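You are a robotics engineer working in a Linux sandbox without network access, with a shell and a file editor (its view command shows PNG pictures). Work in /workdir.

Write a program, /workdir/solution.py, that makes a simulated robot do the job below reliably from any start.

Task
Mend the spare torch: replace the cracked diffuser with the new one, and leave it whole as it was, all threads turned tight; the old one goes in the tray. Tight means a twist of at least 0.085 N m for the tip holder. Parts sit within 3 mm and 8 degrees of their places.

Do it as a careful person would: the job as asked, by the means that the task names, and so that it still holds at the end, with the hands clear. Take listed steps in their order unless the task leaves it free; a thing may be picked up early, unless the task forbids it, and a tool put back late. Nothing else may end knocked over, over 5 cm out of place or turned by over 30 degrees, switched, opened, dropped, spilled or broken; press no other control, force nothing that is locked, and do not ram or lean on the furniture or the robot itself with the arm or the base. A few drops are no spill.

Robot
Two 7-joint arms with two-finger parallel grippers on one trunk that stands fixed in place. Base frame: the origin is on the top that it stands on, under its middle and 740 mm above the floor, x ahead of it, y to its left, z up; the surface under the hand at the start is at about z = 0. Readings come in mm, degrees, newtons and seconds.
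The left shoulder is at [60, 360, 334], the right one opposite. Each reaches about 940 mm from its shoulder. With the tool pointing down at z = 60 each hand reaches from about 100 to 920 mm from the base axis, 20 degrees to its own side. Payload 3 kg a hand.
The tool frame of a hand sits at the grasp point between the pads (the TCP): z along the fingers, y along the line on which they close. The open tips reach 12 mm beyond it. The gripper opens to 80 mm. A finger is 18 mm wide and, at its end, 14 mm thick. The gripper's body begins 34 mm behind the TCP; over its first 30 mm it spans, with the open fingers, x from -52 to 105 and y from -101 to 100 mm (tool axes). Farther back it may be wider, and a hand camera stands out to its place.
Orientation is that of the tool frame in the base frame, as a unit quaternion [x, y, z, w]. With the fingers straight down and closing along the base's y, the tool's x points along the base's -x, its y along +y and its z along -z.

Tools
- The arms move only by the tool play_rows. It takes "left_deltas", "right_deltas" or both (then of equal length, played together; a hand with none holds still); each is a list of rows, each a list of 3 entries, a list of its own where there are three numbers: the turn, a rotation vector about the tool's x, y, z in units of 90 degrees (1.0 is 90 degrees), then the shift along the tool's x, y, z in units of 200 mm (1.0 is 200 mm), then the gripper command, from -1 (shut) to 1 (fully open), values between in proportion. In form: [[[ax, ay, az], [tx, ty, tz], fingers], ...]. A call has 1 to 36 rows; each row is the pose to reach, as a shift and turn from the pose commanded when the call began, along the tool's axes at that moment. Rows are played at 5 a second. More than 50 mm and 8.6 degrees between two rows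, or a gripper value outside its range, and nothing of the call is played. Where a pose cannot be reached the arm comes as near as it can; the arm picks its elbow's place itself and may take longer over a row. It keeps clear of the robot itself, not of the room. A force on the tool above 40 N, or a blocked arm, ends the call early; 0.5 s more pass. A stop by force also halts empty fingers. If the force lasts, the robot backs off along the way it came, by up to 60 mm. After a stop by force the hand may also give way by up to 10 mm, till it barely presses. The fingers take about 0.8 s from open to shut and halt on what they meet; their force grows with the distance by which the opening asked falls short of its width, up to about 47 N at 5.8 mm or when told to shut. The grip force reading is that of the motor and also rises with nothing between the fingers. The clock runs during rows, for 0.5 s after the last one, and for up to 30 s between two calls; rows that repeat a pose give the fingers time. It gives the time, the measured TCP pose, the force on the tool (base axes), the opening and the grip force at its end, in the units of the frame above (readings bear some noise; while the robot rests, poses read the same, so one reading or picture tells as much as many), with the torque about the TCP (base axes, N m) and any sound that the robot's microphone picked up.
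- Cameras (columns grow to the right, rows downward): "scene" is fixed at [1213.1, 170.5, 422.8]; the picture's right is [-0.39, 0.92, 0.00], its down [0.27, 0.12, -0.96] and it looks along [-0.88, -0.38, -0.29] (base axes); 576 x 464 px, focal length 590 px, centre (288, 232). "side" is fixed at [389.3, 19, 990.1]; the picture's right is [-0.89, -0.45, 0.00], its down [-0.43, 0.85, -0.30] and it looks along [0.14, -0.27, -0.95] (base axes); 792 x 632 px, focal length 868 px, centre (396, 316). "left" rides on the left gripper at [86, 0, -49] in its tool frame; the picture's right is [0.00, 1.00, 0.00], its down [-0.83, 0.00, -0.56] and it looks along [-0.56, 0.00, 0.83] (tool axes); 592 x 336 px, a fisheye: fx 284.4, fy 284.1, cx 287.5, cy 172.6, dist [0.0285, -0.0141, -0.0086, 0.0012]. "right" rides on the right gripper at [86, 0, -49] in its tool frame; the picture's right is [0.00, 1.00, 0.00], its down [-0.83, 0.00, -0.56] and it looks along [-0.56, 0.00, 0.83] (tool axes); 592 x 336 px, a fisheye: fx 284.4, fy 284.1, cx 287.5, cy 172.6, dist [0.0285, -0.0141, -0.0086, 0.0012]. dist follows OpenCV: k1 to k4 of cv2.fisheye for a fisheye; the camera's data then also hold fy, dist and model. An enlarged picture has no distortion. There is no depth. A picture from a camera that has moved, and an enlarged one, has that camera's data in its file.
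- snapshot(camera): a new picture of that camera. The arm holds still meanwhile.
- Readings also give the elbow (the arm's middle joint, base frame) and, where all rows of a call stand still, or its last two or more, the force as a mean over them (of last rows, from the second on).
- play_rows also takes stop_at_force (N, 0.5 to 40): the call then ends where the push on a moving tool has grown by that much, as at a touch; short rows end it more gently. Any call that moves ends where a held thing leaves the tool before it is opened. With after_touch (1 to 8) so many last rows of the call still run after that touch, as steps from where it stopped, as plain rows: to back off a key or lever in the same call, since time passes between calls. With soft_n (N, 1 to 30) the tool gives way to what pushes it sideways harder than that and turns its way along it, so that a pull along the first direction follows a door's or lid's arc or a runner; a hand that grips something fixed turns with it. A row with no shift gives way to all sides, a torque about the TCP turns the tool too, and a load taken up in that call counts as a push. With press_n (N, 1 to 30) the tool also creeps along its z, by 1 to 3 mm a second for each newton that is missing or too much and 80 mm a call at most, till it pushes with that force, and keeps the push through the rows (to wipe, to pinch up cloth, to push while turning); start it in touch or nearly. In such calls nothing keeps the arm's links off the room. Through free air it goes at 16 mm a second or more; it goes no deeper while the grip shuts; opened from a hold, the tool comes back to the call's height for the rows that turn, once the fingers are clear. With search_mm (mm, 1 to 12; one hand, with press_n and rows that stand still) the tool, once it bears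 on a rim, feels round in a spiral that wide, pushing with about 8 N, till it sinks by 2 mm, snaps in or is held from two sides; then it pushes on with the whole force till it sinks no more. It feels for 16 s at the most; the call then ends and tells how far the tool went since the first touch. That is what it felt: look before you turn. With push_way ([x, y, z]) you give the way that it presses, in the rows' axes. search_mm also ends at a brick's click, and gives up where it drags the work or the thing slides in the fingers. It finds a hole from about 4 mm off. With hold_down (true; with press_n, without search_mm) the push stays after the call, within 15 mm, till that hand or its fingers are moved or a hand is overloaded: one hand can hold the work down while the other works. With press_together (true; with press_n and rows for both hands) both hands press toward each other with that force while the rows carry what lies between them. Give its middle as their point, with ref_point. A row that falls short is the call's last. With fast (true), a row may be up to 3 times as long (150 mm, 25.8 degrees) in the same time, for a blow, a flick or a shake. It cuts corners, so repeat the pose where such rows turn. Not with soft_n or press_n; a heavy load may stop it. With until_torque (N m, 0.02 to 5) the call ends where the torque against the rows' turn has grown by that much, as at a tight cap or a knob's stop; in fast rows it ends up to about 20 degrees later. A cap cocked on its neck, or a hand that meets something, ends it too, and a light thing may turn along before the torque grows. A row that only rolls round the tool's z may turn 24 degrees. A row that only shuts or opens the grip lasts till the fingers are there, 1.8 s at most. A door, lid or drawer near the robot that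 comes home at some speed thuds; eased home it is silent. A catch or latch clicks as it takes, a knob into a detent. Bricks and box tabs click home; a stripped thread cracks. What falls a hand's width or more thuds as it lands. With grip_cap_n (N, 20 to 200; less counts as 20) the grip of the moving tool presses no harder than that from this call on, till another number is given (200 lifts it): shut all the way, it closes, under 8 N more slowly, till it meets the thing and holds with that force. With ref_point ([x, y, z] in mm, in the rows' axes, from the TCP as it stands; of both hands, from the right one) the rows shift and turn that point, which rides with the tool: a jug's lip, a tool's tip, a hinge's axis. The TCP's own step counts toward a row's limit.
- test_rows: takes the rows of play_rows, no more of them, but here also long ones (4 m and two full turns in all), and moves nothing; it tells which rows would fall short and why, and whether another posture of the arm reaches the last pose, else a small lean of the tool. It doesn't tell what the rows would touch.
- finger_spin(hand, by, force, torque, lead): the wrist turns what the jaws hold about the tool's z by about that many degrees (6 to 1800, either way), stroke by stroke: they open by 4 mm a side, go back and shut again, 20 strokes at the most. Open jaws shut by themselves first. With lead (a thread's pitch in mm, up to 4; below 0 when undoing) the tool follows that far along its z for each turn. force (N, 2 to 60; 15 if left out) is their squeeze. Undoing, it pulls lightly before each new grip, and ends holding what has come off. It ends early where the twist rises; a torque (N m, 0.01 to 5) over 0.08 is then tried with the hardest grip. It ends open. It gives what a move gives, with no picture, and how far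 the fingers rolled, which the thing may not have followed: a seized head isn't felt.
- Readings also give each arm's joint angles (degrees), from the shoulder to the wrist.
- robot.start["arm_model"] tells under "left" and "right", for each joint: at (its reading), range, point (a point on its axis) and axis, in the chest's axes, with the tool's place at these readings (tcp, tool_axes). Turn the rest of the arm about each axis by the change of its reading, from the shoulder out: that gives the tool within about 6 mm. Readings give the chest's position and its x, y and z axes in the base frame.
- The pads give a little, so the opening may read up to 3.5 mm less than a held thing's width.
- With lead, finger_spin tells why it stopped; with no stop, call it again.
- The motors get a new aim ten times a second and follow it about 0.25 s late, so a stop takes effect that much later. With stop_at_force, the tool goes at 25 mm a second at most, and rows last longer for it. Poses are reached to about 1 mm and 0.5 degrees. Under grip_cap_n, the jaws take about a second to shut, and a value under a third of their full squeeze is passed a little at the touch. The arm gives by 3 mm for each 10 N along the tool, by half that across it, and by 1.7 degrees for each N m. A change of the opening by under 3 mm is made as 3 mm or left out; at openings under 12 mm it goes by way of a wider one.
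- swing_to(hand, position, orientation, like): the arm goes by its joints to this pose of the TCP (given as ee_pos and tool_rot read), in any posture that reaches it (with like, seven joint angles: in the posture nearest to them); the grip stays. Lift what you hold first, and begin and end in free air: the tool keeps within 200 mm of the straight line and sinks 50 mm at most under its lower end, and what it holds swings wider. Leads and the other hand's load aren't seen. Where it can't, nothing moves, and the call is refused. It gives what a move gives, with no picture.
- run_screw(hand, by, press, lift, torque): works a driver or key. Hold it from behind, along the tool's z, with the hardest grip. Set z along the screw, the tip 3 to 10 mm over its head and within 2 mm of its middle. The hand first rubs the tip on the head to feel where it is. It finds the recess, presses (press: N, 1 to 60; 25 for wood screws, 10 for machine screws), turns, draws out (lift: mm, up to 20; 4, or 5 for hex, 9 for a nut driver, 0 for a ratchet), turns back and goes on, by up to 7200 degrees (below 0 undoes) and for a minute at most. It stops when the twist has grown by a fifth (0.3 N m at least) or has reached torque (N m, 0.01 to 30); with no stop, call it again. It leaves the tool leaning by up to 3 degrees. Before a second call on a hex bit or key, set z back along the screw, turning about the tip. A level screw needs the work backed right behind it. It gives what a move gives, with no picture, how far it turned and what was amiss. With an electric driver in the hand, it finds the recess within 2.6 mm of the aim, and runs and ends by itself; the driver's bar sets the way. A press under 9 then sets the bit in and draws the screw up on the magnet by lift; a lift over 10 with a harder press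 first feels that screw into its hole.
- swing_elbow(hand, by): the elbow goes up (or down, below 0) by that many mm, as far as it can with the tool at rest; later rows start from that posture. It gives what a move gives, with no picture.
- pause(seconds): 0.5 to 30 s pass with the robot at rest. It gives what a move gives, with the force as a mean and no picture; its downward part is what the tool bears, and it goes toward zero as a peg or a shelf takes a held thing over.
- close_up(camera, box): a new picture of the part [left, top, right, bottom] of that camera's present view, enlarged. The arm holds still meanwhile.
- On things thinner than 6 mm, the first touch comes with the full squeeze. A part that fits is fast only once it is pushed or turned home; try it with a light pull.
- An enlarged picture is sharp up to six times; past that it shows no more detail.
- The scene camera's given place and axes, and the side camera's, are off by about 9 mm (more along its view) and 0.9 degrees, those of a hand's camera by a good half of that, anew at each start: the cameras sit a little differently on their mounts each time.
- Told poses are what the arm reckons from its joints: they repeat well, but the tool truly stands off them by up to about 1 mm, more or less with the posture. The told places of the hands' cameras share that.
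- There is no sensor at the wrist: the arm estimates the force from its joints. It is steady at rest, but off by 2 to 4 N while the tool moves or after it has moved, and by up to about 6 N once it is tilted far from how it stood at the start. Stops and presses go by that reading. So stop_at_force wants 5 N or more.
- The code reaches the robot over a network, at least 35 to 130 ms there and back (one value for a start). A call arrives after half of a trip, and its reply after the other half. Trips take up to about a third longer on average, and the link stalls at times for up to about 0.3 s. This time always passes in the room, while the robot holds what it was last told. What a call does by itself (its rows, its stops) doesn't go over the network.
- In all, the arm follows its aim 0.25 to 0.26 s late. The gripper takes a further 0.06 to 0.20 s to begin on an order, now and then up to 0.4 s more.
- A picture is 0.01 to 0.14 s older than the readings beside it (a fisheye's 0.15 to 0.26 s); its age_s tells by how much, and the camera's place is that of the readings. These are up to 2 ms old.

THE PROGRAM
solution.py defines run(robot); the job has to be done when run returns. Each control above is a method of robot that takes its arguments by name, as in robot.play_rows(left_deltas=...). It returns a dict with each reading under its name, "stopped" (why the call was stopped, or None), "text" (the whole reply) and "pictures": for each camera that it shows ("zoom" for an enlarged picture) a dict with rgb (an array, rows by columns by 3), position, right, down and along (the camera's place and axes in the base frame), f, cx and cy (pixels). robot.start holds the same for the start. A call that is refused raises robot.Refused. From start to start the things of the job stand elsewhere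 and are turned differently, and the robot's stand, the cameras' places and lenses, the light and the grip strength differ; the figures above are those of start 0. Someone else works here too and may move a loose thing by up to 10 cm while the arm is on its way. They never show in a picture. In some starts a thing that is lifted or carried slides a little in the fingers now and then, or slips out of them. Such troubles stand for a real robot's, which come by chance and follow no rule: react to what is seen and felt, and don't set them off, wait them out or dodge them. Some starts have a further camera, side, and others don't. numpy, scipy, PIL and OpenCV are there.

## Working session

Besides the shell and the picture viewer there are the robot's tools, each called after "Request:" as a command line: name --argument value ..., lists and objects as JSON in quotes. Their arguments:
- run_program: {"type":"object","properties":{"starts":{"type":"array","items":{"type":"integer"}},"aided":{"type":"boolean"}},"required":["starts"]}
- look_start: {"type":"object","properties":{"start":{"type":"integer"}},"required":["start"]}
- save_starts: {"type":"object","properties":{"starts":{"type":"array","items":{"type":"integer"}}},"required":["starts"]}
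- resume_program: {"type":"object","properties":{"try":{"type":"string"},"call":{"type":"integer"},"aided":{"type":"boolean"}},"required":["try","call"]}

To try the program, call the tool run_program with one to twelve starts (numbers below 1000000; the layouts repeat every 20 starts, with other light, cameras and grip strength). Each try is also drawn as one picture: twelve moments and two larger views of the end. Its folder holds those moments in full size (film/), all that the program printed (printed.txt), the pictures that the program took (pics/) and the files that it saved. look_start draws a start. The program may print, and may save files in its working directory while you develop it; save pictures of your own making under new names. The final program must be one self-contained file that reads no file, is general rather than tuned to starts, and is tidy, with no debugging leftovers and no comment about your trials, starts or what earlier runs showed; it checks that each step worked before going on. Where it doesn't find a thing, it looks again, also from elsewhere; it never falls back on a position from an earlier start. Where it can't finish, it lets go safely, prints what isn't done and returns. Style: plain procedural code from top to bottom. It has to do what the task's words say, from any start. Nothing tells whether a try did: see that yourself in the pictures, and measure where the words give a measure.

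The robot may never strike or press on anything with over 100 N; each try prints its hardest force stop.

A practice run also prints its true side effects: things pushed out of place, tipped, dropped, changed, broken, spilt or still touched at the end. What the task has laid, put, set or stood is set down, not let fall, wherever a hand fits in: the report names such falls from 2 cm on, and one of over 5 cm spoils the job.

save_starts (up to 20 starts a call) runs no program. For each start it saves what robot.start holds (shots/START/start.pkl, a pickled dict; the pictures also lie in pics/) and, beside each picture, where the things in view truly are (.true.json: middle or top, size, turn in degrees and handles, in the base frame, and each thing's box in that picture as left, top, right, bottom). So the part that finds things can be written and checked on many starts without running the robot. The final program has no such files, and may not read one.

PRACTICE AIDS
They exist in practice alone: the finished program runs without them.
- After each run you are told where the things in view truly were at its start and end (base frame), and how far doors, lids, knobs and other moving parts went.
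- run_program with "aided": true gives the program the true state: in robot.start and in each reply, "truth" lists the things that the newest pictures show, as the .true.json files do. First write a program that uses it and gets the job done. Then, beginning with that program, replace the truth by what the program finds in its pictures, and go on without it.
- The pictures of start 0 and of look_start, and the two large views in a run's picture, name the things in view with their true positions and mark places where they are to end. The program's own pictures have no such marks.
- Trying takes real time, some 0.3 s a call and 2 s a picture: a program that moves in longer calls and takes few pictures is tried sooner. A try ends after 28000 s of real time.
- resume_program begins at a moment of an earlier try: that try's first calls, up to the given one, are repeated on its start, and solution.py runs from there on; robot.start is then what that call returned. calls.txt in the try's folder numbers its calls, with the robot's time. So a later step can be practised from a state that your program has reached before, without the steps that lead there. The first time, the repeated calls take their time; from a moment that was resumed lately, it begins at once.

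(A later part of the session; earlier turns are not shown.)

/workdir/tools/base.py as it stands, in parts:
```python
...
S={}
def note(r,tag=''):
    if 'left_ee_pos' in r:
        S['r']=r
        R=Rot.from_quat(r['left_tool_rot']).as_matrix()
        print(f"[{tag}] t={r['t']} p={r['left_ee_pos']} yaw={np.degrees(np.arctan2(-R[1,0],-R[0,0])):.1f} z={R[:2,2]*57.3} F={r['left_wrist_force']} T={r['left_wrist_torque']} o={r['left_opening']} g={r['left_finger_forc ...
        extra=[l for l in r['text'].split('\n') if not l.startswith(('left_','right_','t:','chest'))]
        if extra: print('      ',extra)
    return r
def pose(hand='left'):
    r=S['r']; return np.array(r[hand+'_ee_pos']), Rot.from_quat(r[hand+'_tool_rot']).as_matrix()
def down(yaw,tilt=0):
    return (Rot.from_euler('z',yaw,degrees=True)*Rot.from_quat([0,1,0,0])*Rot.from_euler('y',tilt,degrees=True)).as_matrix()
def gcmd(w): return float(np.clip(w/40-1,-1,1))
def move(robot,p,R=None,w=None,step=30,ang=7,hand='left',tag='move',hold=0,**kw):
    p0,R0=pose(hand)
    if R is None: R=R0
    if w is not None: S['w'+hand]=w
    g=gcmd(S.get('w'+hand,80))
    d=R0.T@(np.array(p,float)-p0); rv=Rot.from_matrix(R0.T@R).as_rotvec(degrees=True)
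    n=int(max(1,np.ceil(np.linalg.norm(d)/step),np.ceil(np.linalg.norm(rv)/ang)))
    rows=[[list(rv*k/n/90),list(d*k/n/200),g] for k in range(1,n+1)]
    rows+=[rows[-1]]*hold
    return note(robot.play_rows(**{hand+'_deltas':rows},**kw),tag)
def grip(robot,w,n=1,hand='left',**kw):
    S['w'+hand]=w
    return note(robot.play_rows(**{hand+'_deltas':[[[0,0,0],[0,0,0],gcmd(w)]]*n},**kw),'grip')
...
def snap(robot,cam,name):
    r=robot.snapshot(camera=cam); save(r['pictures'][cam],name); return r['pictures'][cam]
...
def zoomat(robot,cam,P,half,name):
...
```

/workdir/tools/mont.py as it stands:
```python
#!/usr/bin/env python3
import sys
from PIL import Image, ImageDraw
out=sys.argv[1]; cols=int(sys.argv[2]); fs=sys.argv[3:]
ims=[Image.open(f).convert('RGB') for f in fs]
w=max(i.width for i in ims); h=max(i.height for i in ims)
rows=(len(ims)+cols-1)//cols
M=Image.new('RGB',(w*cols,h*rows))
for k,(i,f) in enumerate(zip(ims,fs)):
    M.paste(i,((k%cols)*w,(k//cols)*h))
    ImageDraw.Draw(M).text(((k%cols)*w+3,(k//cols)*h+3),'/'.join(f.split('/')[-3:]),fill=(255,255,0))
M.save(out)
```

View /tmp/m.png

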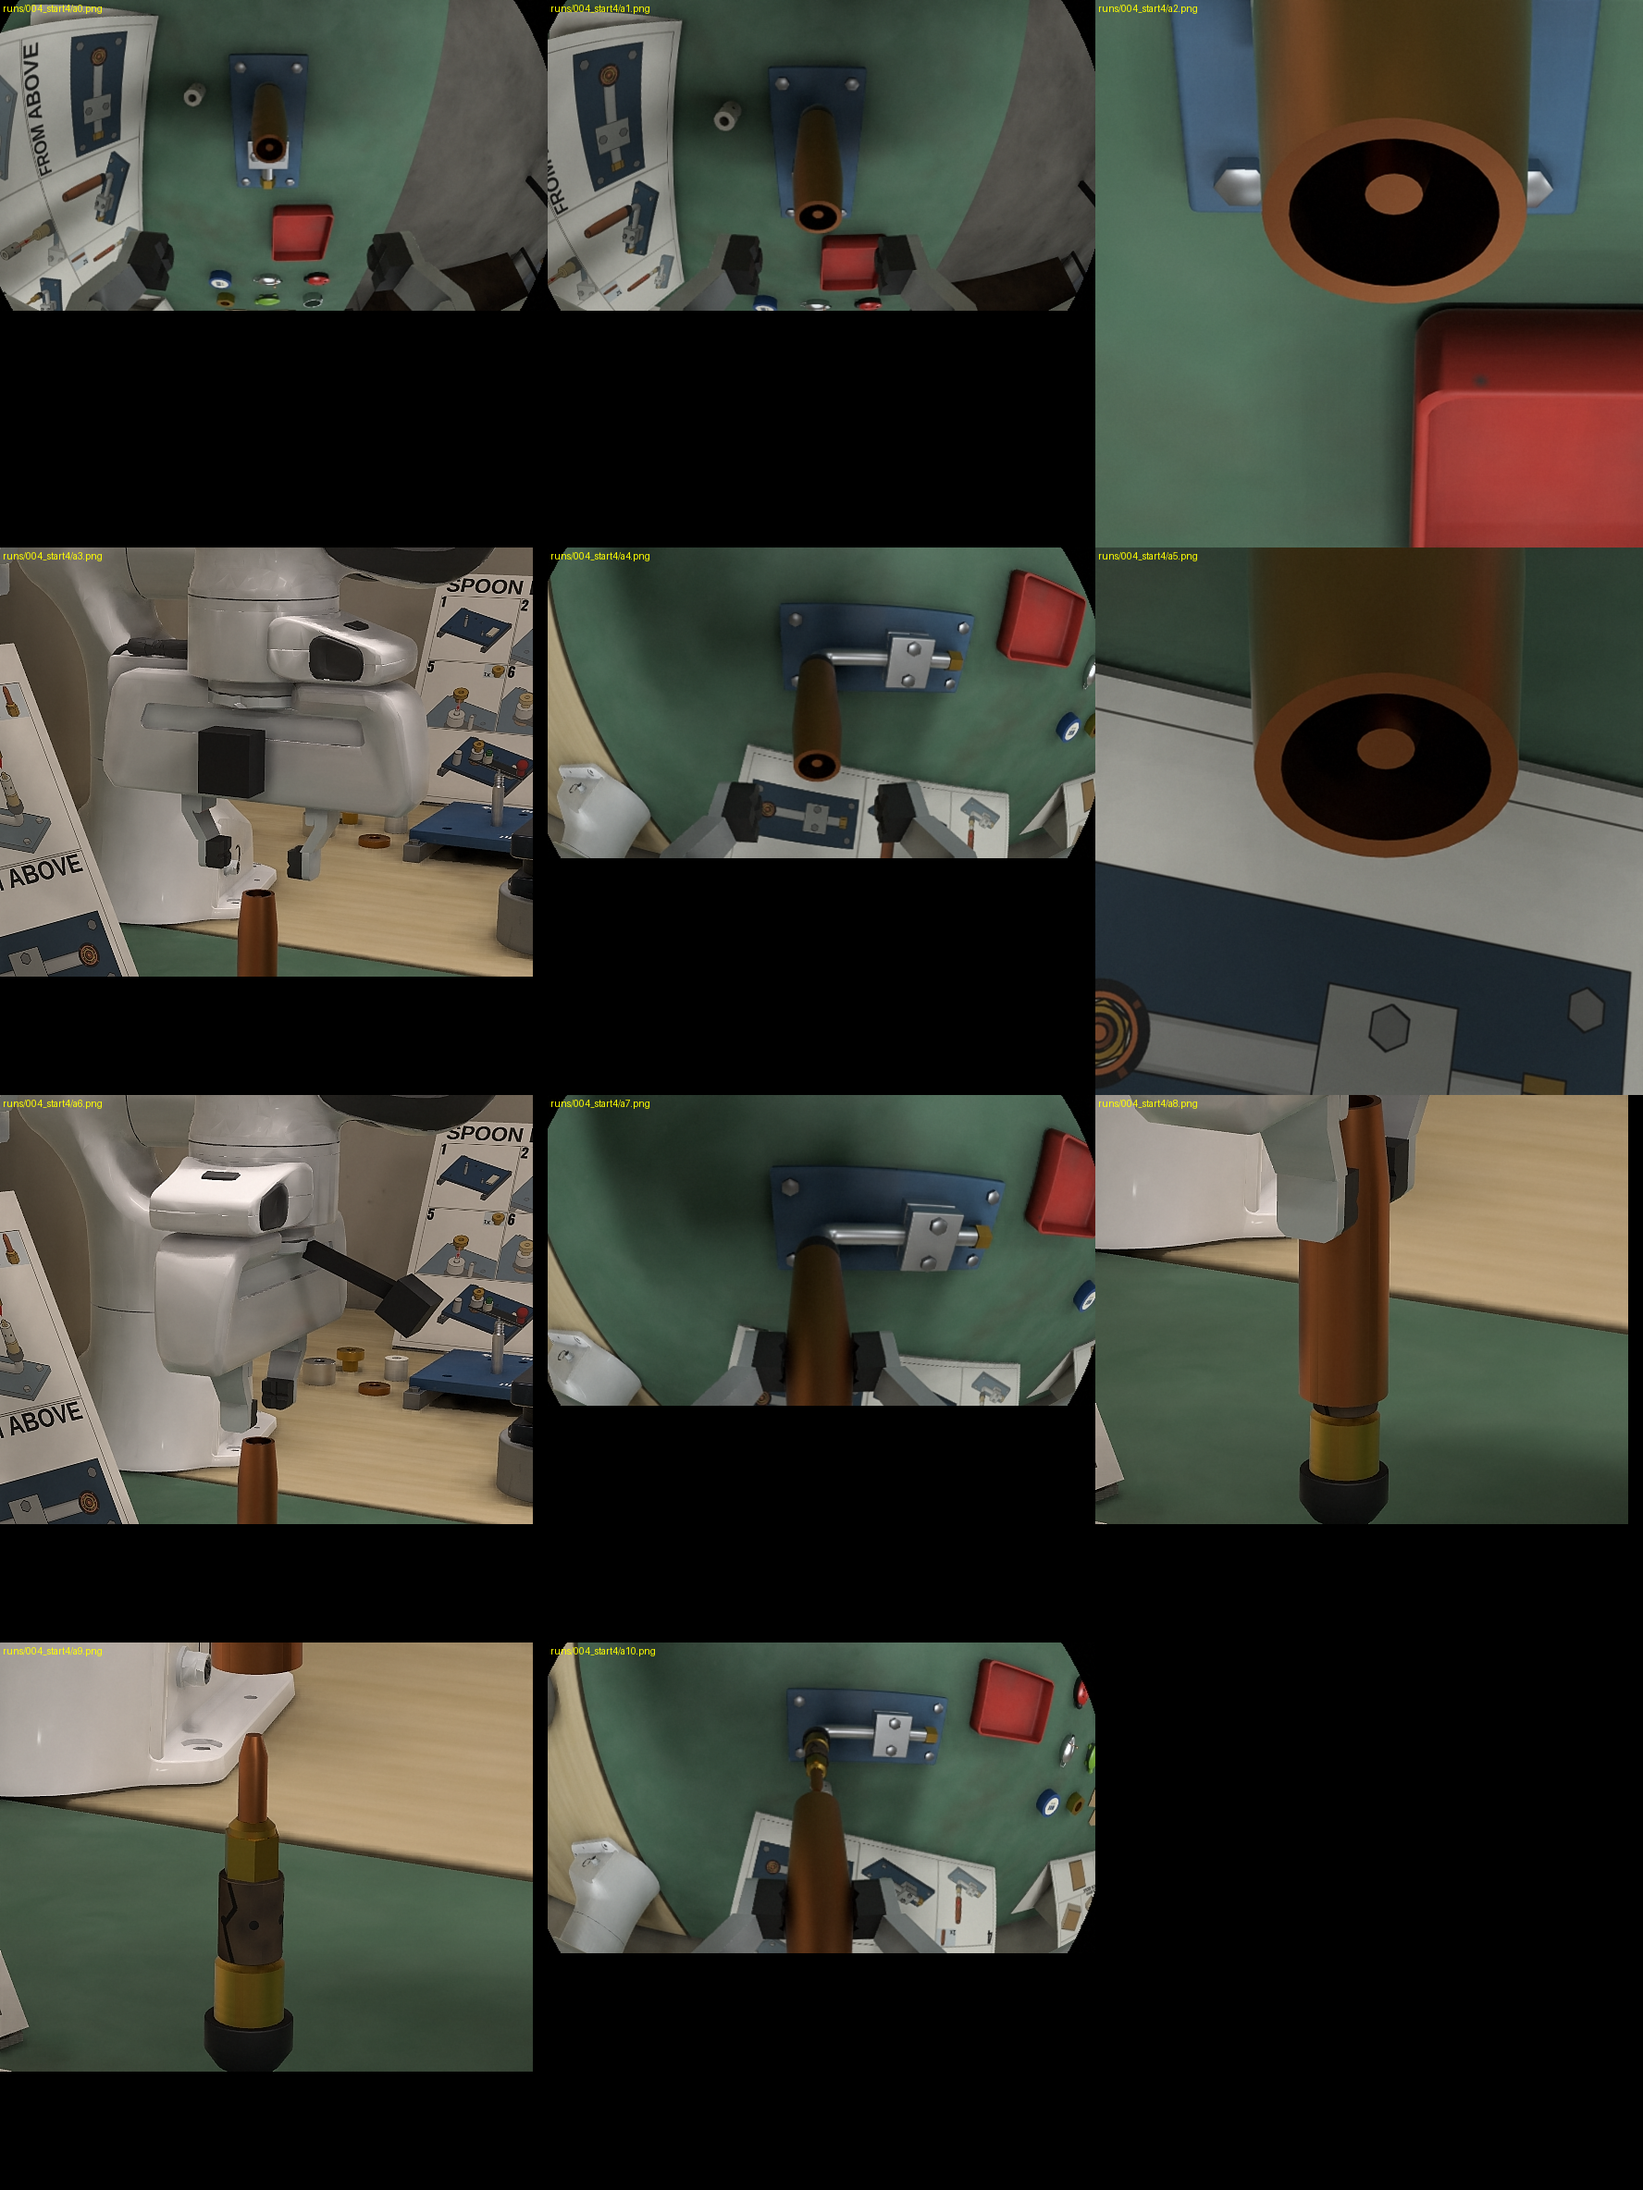

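```bash
cd /workdir; python3 - <<'EOF'
s=open('tools/base.py').read()
a=s.index('def move('); b=s.index('def grip(')
s=s[:a]+'''def sync(hand='left'): S['c'+hand]=pose(hand)
def move(robot,p,R=None,w=None,step=30,ang=7,hand='left',tag='move',hold=0,**kw):
    if 'c'+hand not in S: sync(hand)
    p0,R0=S['c'+hand]
    if R is None: R=R0
    if w is not None: S['w'+hand]=w
    g=gcmd(S.get('w'+hand,80))
    d=R0.T@(np.array(p,float)-p0); rv=Rot.from_matrix(R0.T@R).as_rotvec(degrees=True)
    n=int(max(1,np.ceil(np.linalg.norm(d)/step),np.ceil(np.linalg.norm(rv)/ang)))
    rows=[[list(rv*k/n/90),list(d*k/n/200),g] for k in range(1,n+1)]
    rows+=[rows[-1]]*hold
    r=note(robot.play_rows(**{hand+'_deltas':rows},**kw),tag+str(np.array(p,float)))
    S['c'+hand]=(np.array(p,float),R)
    if r['stopped'] or 'press_n' in kw or 'soft_n' in kw: sync(hand)
    return r
'''+s[b:]
s=s.replace("if not l.startswith(('left_','right_','t:','chest'))","if not l.startswith(('left_','right_','t:','chest','left joints allow'))")
open('tools/base.py','w').write(s)
EOF
cat > /tmp/e.py <<'EOF'
def show(robot,cam='scene'):
    r=robot.snapshot(camera=cam)
    print('   TRUTH',[(t['name'],t['centre'],t['yaw'],t['tilt']) for t in r['truth'] if t['name'] in('diffuser','cracked diffuser','tip holder','gas nozzle')])
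def run(robot):
    note(robot.pause(seconds=.5)); S['wleft']=0
    robot.start['pictures']['scene']=robot.snapshot(camera='scene')['pictures']['scene']
    robot.start['pictures']['left']=robot.snapshot(camera='left')['pictures']['left']
    T=np.array([425,-90.])
    N=T+[120,130]
    move(robot,[*N,220],down(-90))
    move(robot,[*N,75])
    move(robot,[*N,55],step=2,stop_at_force=6)
    note(robot.pause(seconds=.5))
    grip(robot,45)
    move(robot,[*N,180])
    show(robot)
    move(robot,[*T,180],down(-60))
    zoomat(robot,'left',[*T,110],35,'a0')
    move(robot,[*T,140],down(-60),30)
    zoomat(robot,'left',[*T,110],35,'a1')
    move(robot,[*T,110],down(-60),30,step=10)
    zoomat(robot,'left',[*T,110],35,'a2')
    zoomat(robot,'scene',[*T,110],35,'a3')
    grip(robot,0,grip_cap_n=20)
    zoomat(robot,'left',[*T,110],35,'a4')
    for i in range(1):
        note(robot.finger_spin(hand='left',by=-360,force=30,lead=-1.0),'spin'); sync()
        show(robot)
        zoomat(robot,'scene',[*T,110],35,'a5')
EOF
cat tools/base.py /tmp/e.py > solution.py; tail -3 runs/004_start4/calls.txt
```

```text
30 29.8 s snapshot
31 29.9 s close_up
32 30.2 s snapshot
```

Request:
resume_program --try "runs/004_start4" --call 32 --aided true

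```text
start 4: the program ran to its end; ended at 85 s after 22 calls; force stops 0; side effects: none; picture: runs/005_start4/film.png
truly, at the start (base frame, mm): diffuser middle [435.0, -167.0, 12.0], turned -71.0 degrees; tip holder middle [425.0, -90.0, 116.0], turned -180.0 degrees; gas nozzle middle [425.0, -90.0, 96.0], turned -180.0 degrees; scrap tray top [655.0, -40.0, 4.0], turned -180.0 degrees; leaflet middle [522.0, -354.0, 133.0], turned 163.0 degrees; tray middle [655.0, -40.0, 12.0], turned -180.0 degrees; ladybird middle [799.0, 7.0, 10.0], turned -100.0 degrees
truly, at the end (base frame, mm): diffuser middle [435.0, -167.0, 12.0], turned -71.0 degrees; tip holder middle [425.0, -90.0, 117.0], turned 180.0 degrees; gas nozzle middle [545.0, 39.0, 42.0], turned 180.0 degrees; cracked diffuser middle [425.0, -90.0, 84.0], turned -180.0 degrees; scrap tray top [655.0, -40.0, 4.0], turned -180.0 degrees; tray middle [655.0, -40.0, 12.0], turned -180.0 degrees; leaflet middle [522.0, -354.0, 133.0], turned 163.0 degrees; mouse middle [802.0, -89.0, 11.0], turned -95.0 degrees; wax tin middle [800.0, -180.0, 10.0], turned -180.0 degrees; ladybird middle [799.0, 7.0, 10.0], turned -100.0 degrees
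[] t=31.4 p=[425.0, -89.8, 220.7] yaw=-89.8 z=[-0.    0.32] F=[-0.6, 0.5, -1.1] T=[-0.12, -0.14, -0.04] o=24.4 g=49.4 stop=None
[move[545.  40. 220.]] t=33.5 p=[545.7, 39.9, 218.8] yaw=-90.1 z=[-0.   -0.16] F=[-3.1, -0.1, -0.8] T=[-0.13, -0.41, 0.07] o=24.4 g=50.3 stop=None
[move[545.  40.  75.]] t=35.3 p=[544.9, 38.7, 74.1] yaw=-90.1 z=[-0.08 -0.24] F=[-2.3, 0.7, -1.2] T=[-0.1, -0.19, 0.01] o=24.4 g=50.0 stop=None
[move[545.  40.  55.]] t=37.4 p=[545.1, 39.2, 63.6] yaw=-90.1 z=[-0.08 -0.24] F=[-1.3, 1.6, 2.1] T=[-0.16, -0.03, 0.08] o=24.4 g=49.6 stop=stopped in row 7 (left hand): the force on the tool changed by as much as was asked; the commanded pose now lies on the row's line, as far along as the tool got
       ["stopped in row 7 (left hand): the force on the tool changed by as much as was asked; the commanded pose now lies on the row's line, as far along as the tool got"]
[] t=38.4 p=[545.1, 39.2, 63.6] yaw=-90.1 z=[-0.08 -0.08] F=[-1.3, 1.7, 2.0] T=[-0.16, -0.04, 0.08] o=24.4 g=49.7 stop=None
[grip] t=39.6 p=[545.1, 39.2, 63.5] yaw=-90.1 z=[-0.08 -0.08] F=[-1.4, 1.3, 2.0] T=[-0.14, -0.06, 0.09] o=45.4 g=0.1 stop=None
[move[545.  40. 180.]] t=41.2 p=[545.6, 39.8, 180.4] yaw=-90.1 z=[-0.08 -0.24] F=[-0.7, 1.6, 0.0] T=[-0.21, -0.02, -0.05] o=45.4 g=0.0 stop=None
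   TRUTH [('diffuser', [435.0, -167.0, 12.0], -71.0, 0), ('tip holder', [425.0, -90.0, 116.0], -180.0, 0), ('gas nozzle', [545.0, 39.0, 42.0], 180.0, 0), ('cracked diffuser', [425.0, -90.0, 84.0], -180.0, 0)]
[move[425. -90. 180.]] t=43.1 p=[425.1, -89.7, 179.9] yaw=-60.1 z=[-0.03  0.41] F=[-1.0, 1.4, -0.2] T=[-0.23, -0.06, -0.06] o=45.4 g=0.0 stop=None
[move[425. -90. 140.]] t=44.5 p=[425.0, -89.9, 139.3] yaw=-60.3 z=[-0.14  0.21] F=[-0.6, 0.4, 4.0] T=[-0.01, 0.04, -0.07] o=30.4 g=0.0 stop=None
[move[425. -90. 110.]] t=46.1 p=[425.1, -89.6, 110.1] yaw=-60.3 z=[-0.14  0.21] F=[-1.8, 0.6, 2.1] T=[-0.17, -0.29, 0.06] o=30.4 g=0.0 stop=None
[grip] t=48.4 p=[424.3, -89.8, 110.1] yaw=-60.4 z=[-0.14  0.21] F=[-5.7, -1.1, 1.7] T=[-0.04, -0.36, 0.07] o=15.5 g=18.1 stop=None
[spin] t=84.4 p=[424.6, -90.2, 112.2] yaw=-60.0 z=[-0.14  0.21] F=[-2.5, -0.8, 0.9] T=[0.08, -0.21, 0.03] o=25.3 g=0.0 stop=None
       ['fingers rolled: -360.0', 'strokes: 4']
   TRUTH [('diffuser', [435.0, -167.0, 12.0], -71.0, 0), ('tip holder', [425.0, -90.0, 117.0], 180.0, 0), ('gas nozzle', [545.0, 39.0, 42.0], 180.0, 0), ('cracked diffuser', [425.0, -90.0, 84.0], -180.0, 0)]
```

```bash
cd /workdir; d=runs/005_start4; python3 tools/mont.py /tmp/m.png 3 $d/a{0,1,2,3,4,5}.png; tail -4 $d/calls.txt
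```

```text
51 48.5 s close_up
52 84.4 s finger_spin
53 84.5 s snapshot
54 84.6 s close_up
```

View /tmp/m.png

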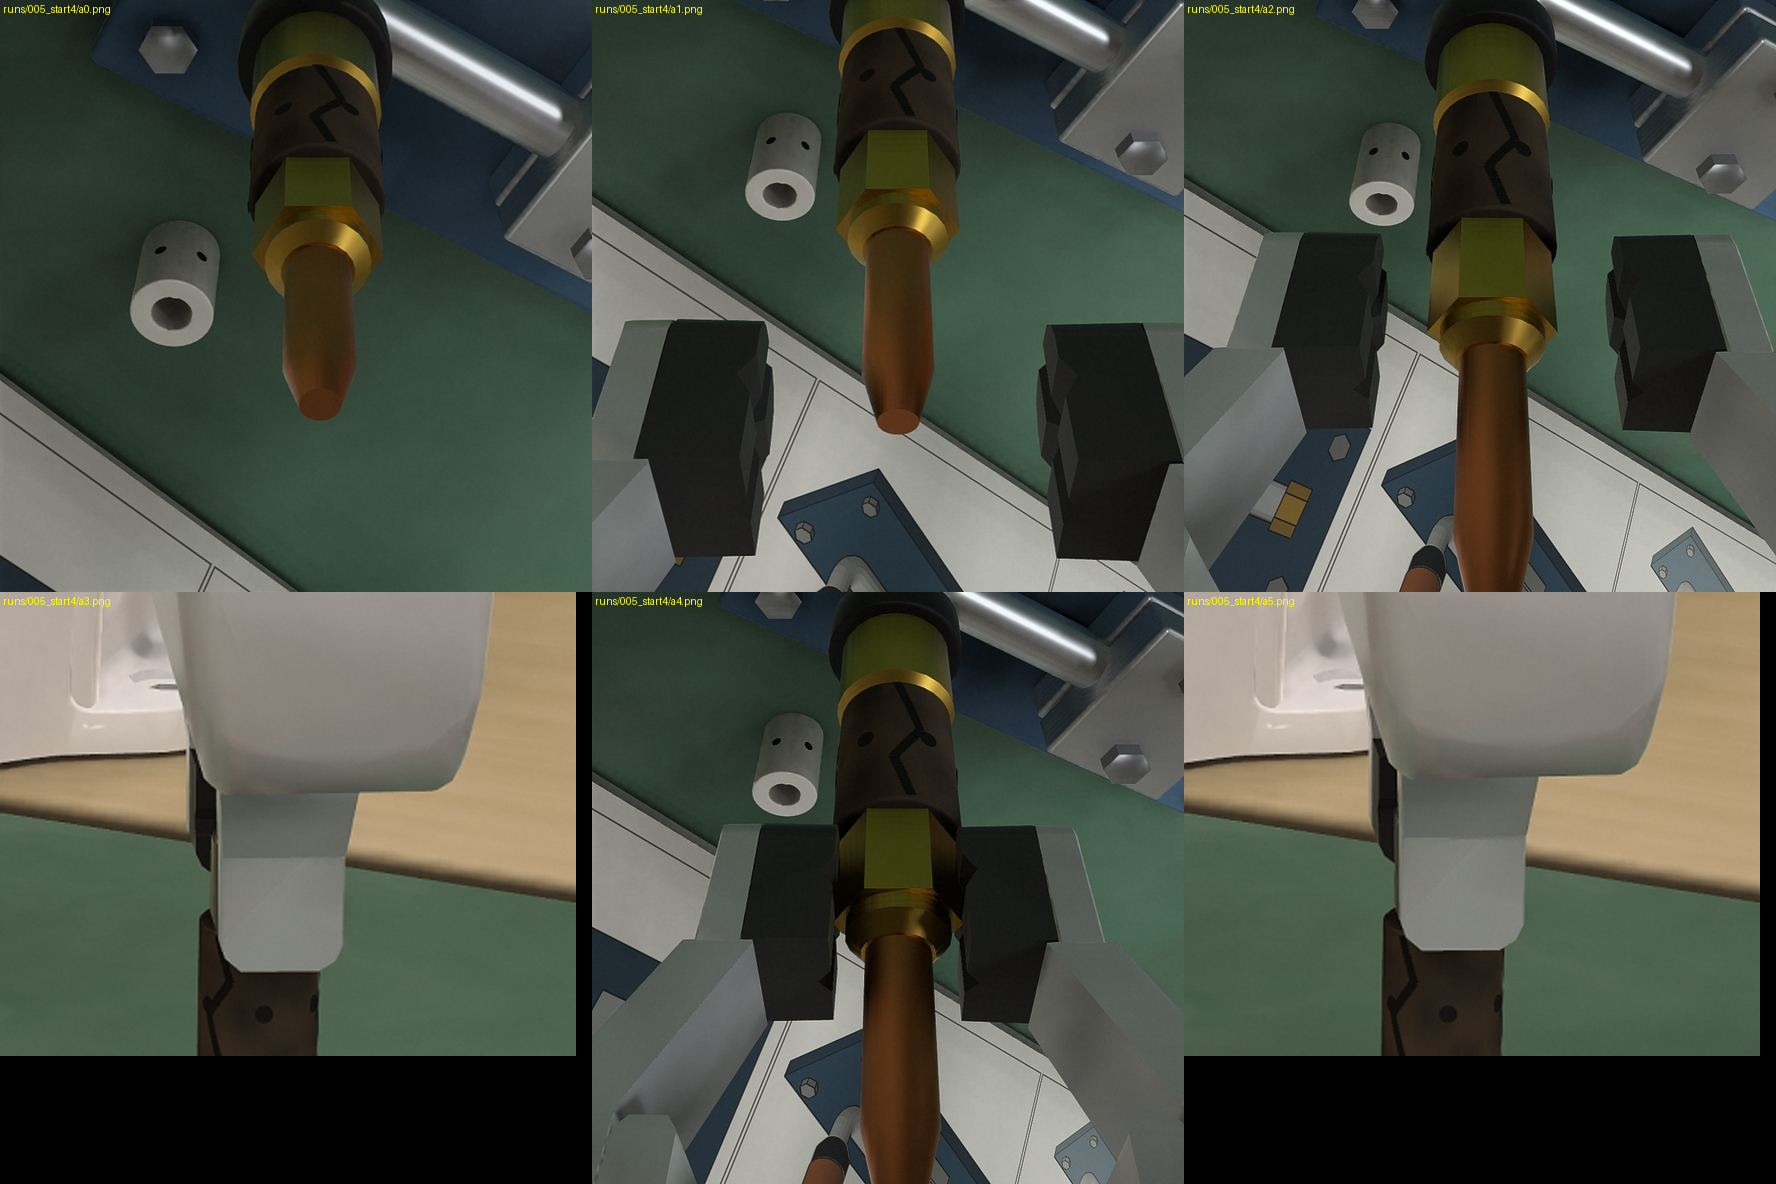

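```bash
cd /workdir; cat >> tools/base.py <<'EOF'
def show(robot,cam='scene'):
    r=robot.snapshot(camera=cam)
    print('   TRUTH',[(t['name'],t['centre'],t['yaw'],t['tilt']) for t in r['truth'] if t['name'] in('diffuser','cracked diffuser','tip holder','gas nozzle')])
def resume(robot,w):
    note(robot.pause(seconds=.5)); S['wleft']=w
    robot.start.setdefault('pictures',{})
    robot.start['pictures']['scene']=robot.snapshot(camera='scene')['pictures']['scene']
    robot.start['pictures']['left']=robot.snapshot(camera='left')['pictures']['left']
def tr(r):
    print('   TRUTH',[(t['name'],t['centre'],t['yaw'],t['tilt']) for t in r.get('truth',[]) if t['name'] in('diffuser','cracked diffuser','tip holder','gas nozzle')])
EOF
cat > /tmp/e.py <<'EOF'
def run(robot):
    resume(robot,25)
    T=np.array([425,-90.])
    move(robot,[*T,111],down(-90),25)
    for i in range(8):
        r=note(robot.finger_spin(hand='left',by=-360,force=30,lead=-1.0),'spin'); sync()
        tr(r)
        show(robot,'left')
        if r['left_finger_force']>5: break
    S['wleft']=0
    zoomat(robot,'left',[*T,110],35,'a0')
    zoomat(robot,'scene',[*T,110],35,'a1')
    move(robot,[*T,140],step=5)
    show(robot,'left')
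    zoomat(robot,'left',[*T,120],35,'a2')
    zoomat(robot,'scene',[*T,110],35,'a3')
EOF
cat tools/base.py /tmp/e.py > solution.py
```

```text
(no output)
```

Request:
resume_program --try "runs/005_start4" --call 54 --aided true

```text
start 4: the program ran to its end; ended at 206 s after 18 calls; force stops 0; side effects: tip holder is still touched; picture: runs/006_start4/film.png
truly, at the start (base frame, mm): diffuser middle [435.0, -167.0, 12.0], turned -71.0 degrees; tip holder middle [425.0, -90.0, 116.0], turned -180.0 degrees; gas nozzle middle [425.0, -90.0, 96.0], turned -180.0 degrees; scrap tray top [655.0, -40.0, 4.0], turned -180.0 degrees; leaflet middle [522.0, -354.0, 133.0], turned 163.0 degrees; tray middle [655.0, -40.0, 12.0], turned -180.0 degrees; ladybird middle [799.0, 7.0, 10.0], turned -100.0 degrees
truly, at the end (base frame, mm): diffuser middle [435.0, -167.0, 12.0], turned -71.0 degrees; tip holder middle [425.0, -89.0, 146.0], turned -9.0 degrees; gas nozzle middle [545.0, 39.0, 42.0], turned 180.0 degrees; cracked diffuser middle [425.0, -90.0, 84.0], turned -180.0 degrees; scrap tray top [655.0, -40.0, 4.0], turned -180.0 degrees; leaflet middle [522.0, -354.0, 133.0], turned 163.0 degrees; tray middle [655.0, -40.0, 12.0], turned -180.0 degrees; mouse middle [802.0, -89.0, 11.0], turned -95.0 degrees; wax tin middle [800.0, -180.0, 10.0], turned -180.0 degrees; ladybird middle [799.0, 7.0, 10.0], turned -100.0 degrees
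 0), ('cracked diffuser', [425.0, -90.0, 84.0], -180.0, 0)]
   TRUTH [('diffuser', [435.0, -167.0, 12.0], -71.0, 0), ('tip holder', [425.0, -90.0, 118.0], 180.0, 0), ('gas nozzle', [545.0, 39.0, 42.0], 180.0, 0), ('cracked diffuser', [425.0, -90.0, 84.0], -180.0, 0)]
[spin] t=158.6 p=[424.3, -90.6, 113.8] yaw=-89.8 z=[0.49 0.49] F=[-1.4, 0.4, -0.4] T=[-0.05, -0.15, -0.01] o=22.5 g=0.1 stop=None
       ['fingers rolled: -360.0', 'strokes: 4']
   TRUTH [('diffuser', [435.0, -167.0, 12.0], -71.0, 0), ('tip holder', [425.0, -90.0, 120.0], -180.0, 0), ('gas nozzle', [545.0, 39.0, 42.0], 180.0, 0), ('cracked diffuser', [425.0, -90.0, 84.0], -180.0, 0)]
   TRUTH [('diffuser', [435.0, -167.0, 12.0], -71.0, 0), ('tip holder', [425.0, -90.0, 120.0], -180.0, 0), ('gas nozzle', [545.0, 39.0, 42.0], 180.0, 0), ('cracked diffuser', [425.0, -90.0, 84.0], -180.0, 0)]
[spin] t=194.3 p=[424.5, -89.9, 114.6] yaw=-89.3 z=[0.73 0.73] F=[-0.8, 0.7, -0.2] T=[-0.09, -0.19, 0.07] o=22.5 g=0.0 stop=None
       ['fingers rolled: -360.0', 'strokes: 4']
   TRUTH [('diffuser', [435.0, -167.0, 12.0], -71.0, 0), ('tip holder', [425.0, -90.0, 121.0], -179.0, 0), ('gas nozzle', [545.0, 39.0, 42.0], 180.0, 0), ('cracked diffuser', [425.0, -90.0, 84.0], -180.0, 0)]
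   TRUTH [('diffuser', [435.0, -167.0, 12.0], -71.0, 0), ('tip holder', [425.0, -90.0, 121.0], -179.0, 0), ('gas nozzle', [545.0, 39.0, 42.0], 180.0, 0), ('cracked diffuser', [425.0, -90.0, 84.0], -180.0, 0)]
[spin] t=203.3 p=[424.2, -90.4, 119.9] yaw=80.9 z=[0.86 0.58] F=[-1.9, 0.5, -0.7] T=[-0.08, -0.15, 0.04] o=13.4 g=29.3 stop=it has come off its thread and is still held
       ['fingers rolled: -170.0', 'strokes: 2', 'stopped: it has come off its thread and is still held']
   TRUTH [('diffuser', [435.0, -167.0, 12.0], -71.0, 0), ('tip holder', [424.0, -90.0, 126.0], -9.0, 2), ('gas nozzle', [545.0, 39.0, 42.0], 180.0, 0), ('cracked diffuser', [425.0, -90.0, 84.0], -180.0, 0)]
   TRUTH [('diffuser', [435.0, -167.0, 12.0], -71.0, 0), ('tip holder', [424.0, -90.0, 126.0], -9.0, 2), ('gas nozzle', [545.0, 39.0, 42.0], 180.0, 0), ('cracked diffuser', [425.0, -90.0, 84.0], -180.0, 0)]
[move[425. -90. 140.]] t=205.6 p=[424.6, -89.9, 140.2] yaw=80.9 z=[0.86 0.58] F=[-1.8, 0.7, -2.7] T=[-0.09, -0.23, -0.12] o=13.6 g=20.2 stop=None
   TRUTH [('diffuser', [435.0, -167.0, 12.0], -71.0, 0), ('tip holder', [425.0, -89.0, 146.0], -9.0, 2), ('gas nozzle', [545.0, 39.0, 42.0], 180.0, 0), ('cracked diffuser', [425.0, -90.0, 84.0], -180.0, 0)]
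```

```bash
cd /workdir; d=runs/006_start4; python3 tools/mont.py /tmp/m.png 4 $d/a{0,1,2,3}.png; tail -12 $d/calls.txt; head -5 $d/printed.txt
```

```text
61 158.6 s finger_spin
62 158.7 s snapshot
63 194.3 s finger_spin
64 194.3 s snapshot
65 203.3 s finger_spin
66 203.4 s snapshot
67 203.5 s close_up
68 203.8 s close_up
69 205.6 s play_rows
70 205.7 s snapshot
71 205.8 s close_up
72 206.2 s close_up
[] t=85.7 p=[424.5, -90.1, 111.9] yaw=-60.0 z=[-0.14  0.21] F=[-2.4, -0.7, 1.2] T=[0.07, -0.21, 0.03] o=25.3 g=0.1 stop=None
[move[425. -90. 111.]] t=87.5 p=[425.3, -90.1, 111.1] yaw=-90.0 z=[0.16 0.16] F=[-0.8, 1.4, 0.2] T=[-0.19, -0.09, -0.04] o=25.3 g=0.0 stop=None
[spin] t=122.8 p=[424.6, -90.3, 112.3] yaw=-89.8 z=[0.08 0.73] F=[-2.4, -0.3, -0.2] T=[0.04, -0.27, -0.03] o=22.5 g=0.1 stop=None
       ['fingers rolled: -360.0', 'strokes: 4']
   TRUTH [('diffuser', [435.0, -167.0, 12.0], -71.0, 0), ('tip holder', [425.0, -90.0, 118.0], 180.0, 0), ('gas nozzle', [545.0, 39.0, 42.0], 180.0, 0), ('cracked diffuser', [425.0, -90.0, 84.0], -180.0, 0)]
```

View /tmp/m.png

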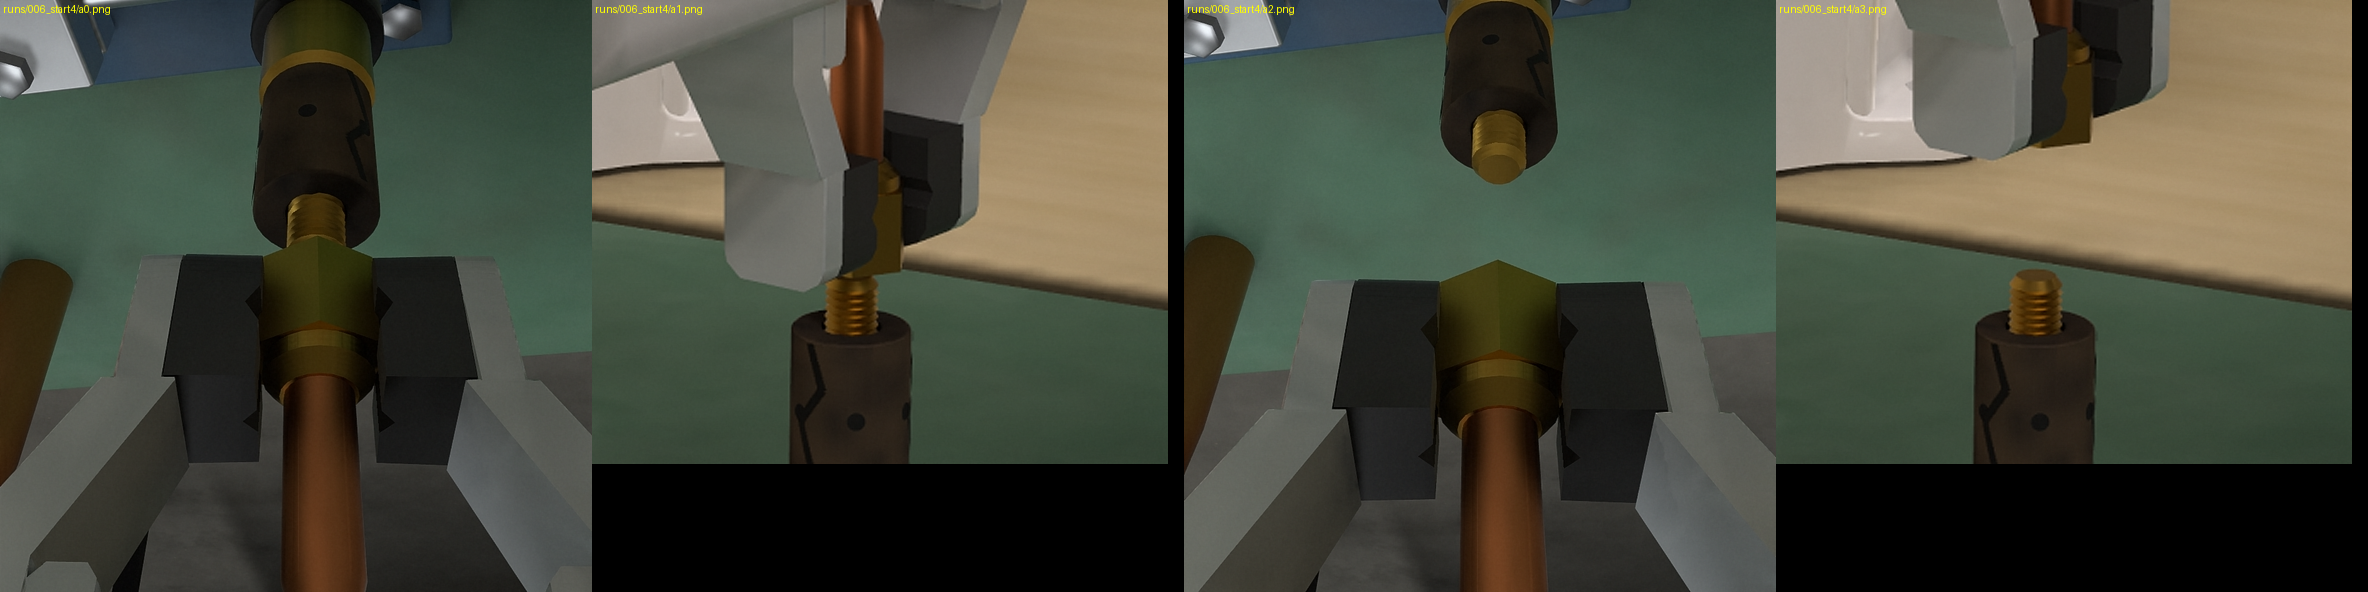

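```bash
cd /workdir; cat > /tmp/e.py <<'EOF'
def run(robot):
    resume(robot,0)
    T=np.array([425,-90.]); H=T+[30,120]; D=np.array([435,-167.]); Y=np.array([655,-40.])
    move(robot,[*T,150],down(-90))
    move(robot,[*H,150])
    move(robot,[*H,25])
    move(robot,[*H,8],step=2,stop_at_force=6)
    grip(robot,30)
    move(robot,[*H,70]); show(robot,'left')
    zoomat(robot,'left',[*H,20],30,'a0')
    move(robot,[*H,150])
    move(robot,[*T,150],w=35)
    zoomat(robot,'left',[*T,95],25,'a1')
    move(robot,[*T,93],step=10)
    grip(robot,0,grip_cap_n=20)
    zoomat(robot,'left',[*T,93],25,'a2')
    move(robot,[*T,150],step=5); show(robot,'left')
    zoomat(robot,'left',[*T,150],25,'a3')
    move(robot,[*Y,150])
    move(robot,[*Y,40])
    move(robot,[*Y,15],step=2,stop_at_force=6)
    grip(robot,35)
    move(robot,[*Y,150]); show(robot,'left')
    snap(robot,'left','a4')
    move(robot,[*D,180],down(0))
    move(robot,[*D,70],down(0),step=10,stop_at_force=8)
    zoomat(robot,'left',[*D,15],25,'a5')
    zoomat(robot,'scene',[*D,100],150,'a6')
EOF
cat tools/base.py /tmp/e.py > solution.py
```

```text
(no output)
```

Request:
resume_program --try "runs/006_start4" --call 72 --aided true

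```text
start 4: the program ran to its end; ended at 248 s after 31 calls; force stops 1, the hardest at 42 N; side effects: none; picture: runs/007_start4/film.png
truly, at the start (base frame, mm): diffuser middle [435.0, -167.0, 12.0], turned -71.0 degrees; tip holder middle [425.0, -90.0, 116.0], turned -180.0 degrees; gas nozzle middle [425.0, -90.0, 96.0], turned -180.0 degrees; scrap tray top [655.0, -40.0, 4.0], turned -180.0 degrees; leaflet middle [522.0, -354.0, 133.0], turned 163.0 degrees; tray middle [655.0, -40.0, 12.0], turned -180.0 degrees; ladybird middle [799.0, 7.0, 10.0], turned -100.0 degrees
truly, at the end (base frame, mm): diffuser middle [435.0, -167.0, 12.0], turned -71.0 degrees; tip holder middle [465.0, 25.0, 20.0], turned -180.0 degrees; gas nozzle middle [545.0, 39.0, 42.0], turned -179.0 degrees; cracked diffuser middle [658.0, -40.0, 16.0], turned 169.0 degrees; scrap tray top [655.0, -40.0, 4.0], turned -180.0 degrees; tray middle [655.0, -40.0, 12.0], turned -180.0 degrees; leaflet middle [522.0, -354.0, 133.0], turned 163.0 degrees; mouse middle [802.0, -89.0, 11.0], turned -95.0 degrees; wax tin middle [800.0, -180.0, 10.0], turned -180.0 degrees; ladybird middle [799.0, 7.0, 10.0], turned -100.0 degrees; turtle middle [891.0, -89.0, 10.0], turned -80.0 degrees; candleholder middle [890.0, -180.0, 10.0], turned -170.0 degrees; napkin ring middle [890.0, 12.0, 10.0], turned -180.0 degrees
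=17.6 g=19.7 stop=None
       ['stops so far: 1, the hardest at 42 N']
[move[425. -90. 150.]] t=229.8 p=[425.5, -89.9, 150.1] yaw=-89.1 z=[ 6.   -0.76] F=[-0.5, -1.3, -2.3] T=[0.08, -0.08, -0.05] o=17.6 g=18.3 stop=None
       ['stops so far: 1, the hardest at 42 N']
   TRUTH [('diffuser', [435.0, -167.0, 12.0], -71.0, 0), ('tip holder', [465.0, 25.0, 20.0], -180.0, 0), ('gas nozzle', [545.0, 39.0, 42.0], -179.0, 0), ('cracked diffuser', [427.0, -90.0, 142.0], 180.0, 5)]
[move[655. -40. 150.]] t=232.6 p=[655.2, -40.3, 149.7] yaw=-89.1 z=[ 5.91 -0.68] F=[-3.1, -0.1, -0.4] T=[-0.11, -0.29, 0.02] o=17.6 g=18.5 stop=None
       ['stops so far: 1, the hardest at 42 N']
[move[655. -40.  40.]] t=233.9 p=[655.2, -39.5, 40.3] yaw=-89.1 z=[ 6.08 -0.68] F=[-0.2, -0.3, 0.6] T=[0.01, -0.03, -0.02] o=17.2 g=16.6 stop=None
       ['stops so far: 1, the hardest at 42 N']
[move[655. -40.  15.]] t=236.4 p=[655.3, -40.1, 25.4] yaw=-89.1 z=[ 6.   -0.76] F=[-0.3, 0.5, 2.3] T=[-0.01, 0.02, -0.07] o=17.2 g=16.6 stop=stopped in row 10 (left hand): the force on the tool changed by as much as was asked; the commanded pose now lies on the row's line, as far along as the tool got
       ['stops so far: 1, the hardest at 42 N', "stopped in row 10 (left hand): the force on the tool changed by as much as was asked; the commanded pose now lies on the row's line, as far along as the tool got"]
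[grip] t=237.4 p=[655.2, -40.1, 25.3] yaw=-89.1 z=[ 6.   -0.76] F=[-0.2, 0.5, 1.8] T=[-0.04, 0.02, -0.07] o=35.1 g=0.0 stop=None
       ['stops so far: 1, the hardest at 42 N']
[move[655. -40. 150.]] t=239.0 p=[654.5, -39.2, 149.3] yaw=-89.1 z=[ 6.   -0.76] F=[-2.0, -1.1, -1.2] T=[0.11, -0.28, -0.06] o=35.1 g=0.0 stop=None
       ['stops so far: 1, the hardest at 42 N']
   TRUTH [('diffuser', [435.0, -167.0, 12.0], -71.0, 0), ('tip holder', [465.0, 25.0, 20.0], -180.0, 0), ('gas nozzle', [545.0, 39.0, 42.0], -179.0, 0), ('cracked diffuser', [658.0, -40.0, 16.0], 169.0, 0)]
[move[ 435. -167.  180.]] t=242.0 p=[502.3, -128.2, 170.2] yaw=-27.5 z=[2.11 0.9 ] F=[-0.6, 1.3, 0.3] T=[-0.2, -0.09, 0.02] o=35.1 g=0.1 stop=None
       ['left hand out of reach, approached as far as the arm can: row 10 (row 10: the arm would meet the other arm; short by 20.0 mm and 7.0 degrees)', 'stops so far: 1, the hardest at 42 N']
[move[ 435. -167.   70.]] t=247.0 p=[506.3, -126.1, 60.0] yaw=-27.5 z=[2.02 1.04] F=[-0.4, 0.4, 1.2] T=[-0.05, -0.03, -0.03] o=35.1 g=0.0 stop=None
       ['stops so far: 1, the hardest at 42 N']
```

```bash
cd /workdir; d=runs/007_start4; python3 tools/mont.py /tmp/m.png 4 $d/a?.png; tail -3 $d/calls.txt; head -12 $d/printed.txt | cut -c1-200
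```

```text
101 247.0 s play_rows
102 247.1 s close_up
103 247.5 s close_up
[] t=207.3 p=[424.7, -89.6, 139.9] yaw=80.9 z=[0.86 0.58] F=[-2.0, 1.0, -2.7] T=[-0.11, -0.24, -0.12] o=13.6 g=20.9 stop=None
[move[425. -90. 150.]] t=213.2 p=[425.1, -90.9, 149.8] yaw=-89.7 z=[0. 0.] F=[-2.0, -0.6, 1.4] T=[-0.08, -0.18, 0.03] o=13.6 g=20.8 stop=None
[move[455.  30. 150.]] t=214.7 p=[454.9, 30.5, 150.2] yaw=-89.7 z=[-0.08  0.08] F=[-1.6, -2.7, 0.9] T=[0.2, -0.16, 0.03] o=13.6 g=20.6 stop=None
[move[455.  30.  25.]] t=216.3 p=[459.5, 25.9, 42.3] yaw=-89.0 z=[ 5.67 -0.6 ] F=[-5.7, 2.7, 37.1] T=[0.34, -2.99, 0.48] o=13.6 g=20.6 stop=None
[move[455.  30.   8.]] t=217.5 p=[460.1, 25.0, 41.3] yaw=-89.1 z=[ 6.24 -0.68] F=[-2.1, 0.0, 3.8] T=[0.0, -0.58, -0.06] o=13.6 g=21.2 stop=stopped in row 3 (left hand): the force on the tool passed it
       ['stops so far: 1, the hardest at 42 N', 'stopped in row 3 (left hand): the force on the tool passed its limit at 42 N (the readings are from after the stop); the commanded pose is now the meas
[grip] t=218.5 p=[460.0, 25.0, 41.2] yaw=-89.1 z=[ 6.24 -0.68] F=[0.0, 0.1, -0.3] T=[-0.07, -0.03, -0.02] o=29.5 g=0.0 stop=None
       ['stops so far: 1, the hardest at 42 N']
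[move[455.  30.  70.]] t=219.3 p=[455.2, 30.3, 69.7] yaw=-89.1 z=[ 6.32 -0.76] F=[-2.4, -1.7, 0.2] T=[0.22, -0.25, 0.0] o=29.5 g=0.0 stop=None
       ['stops so far: 1, the hardest at 42 N']
   TRUTH [('diffuser', [435.0, -167.0, 12.0], -71.0, 0), ('tip holder', [465.0, 25.0, 20.0], -180.0, 0), ('gas nozzle', [545.0, 39.0, 42.0], -179.0, 0), ('cracked diffuser', [425.0, -90.0, 84.0], -180
[move[455.  30. 150.]] t=220.9 p=[455.3, 29.7, 149.9] yaw=-89.1 z=[ 6.24 -0.68] F=[-2.0, 0.5, -0.1] T=[-0.08, -0.3, -0.1] o=29.5 g=0.0 stop=None
```

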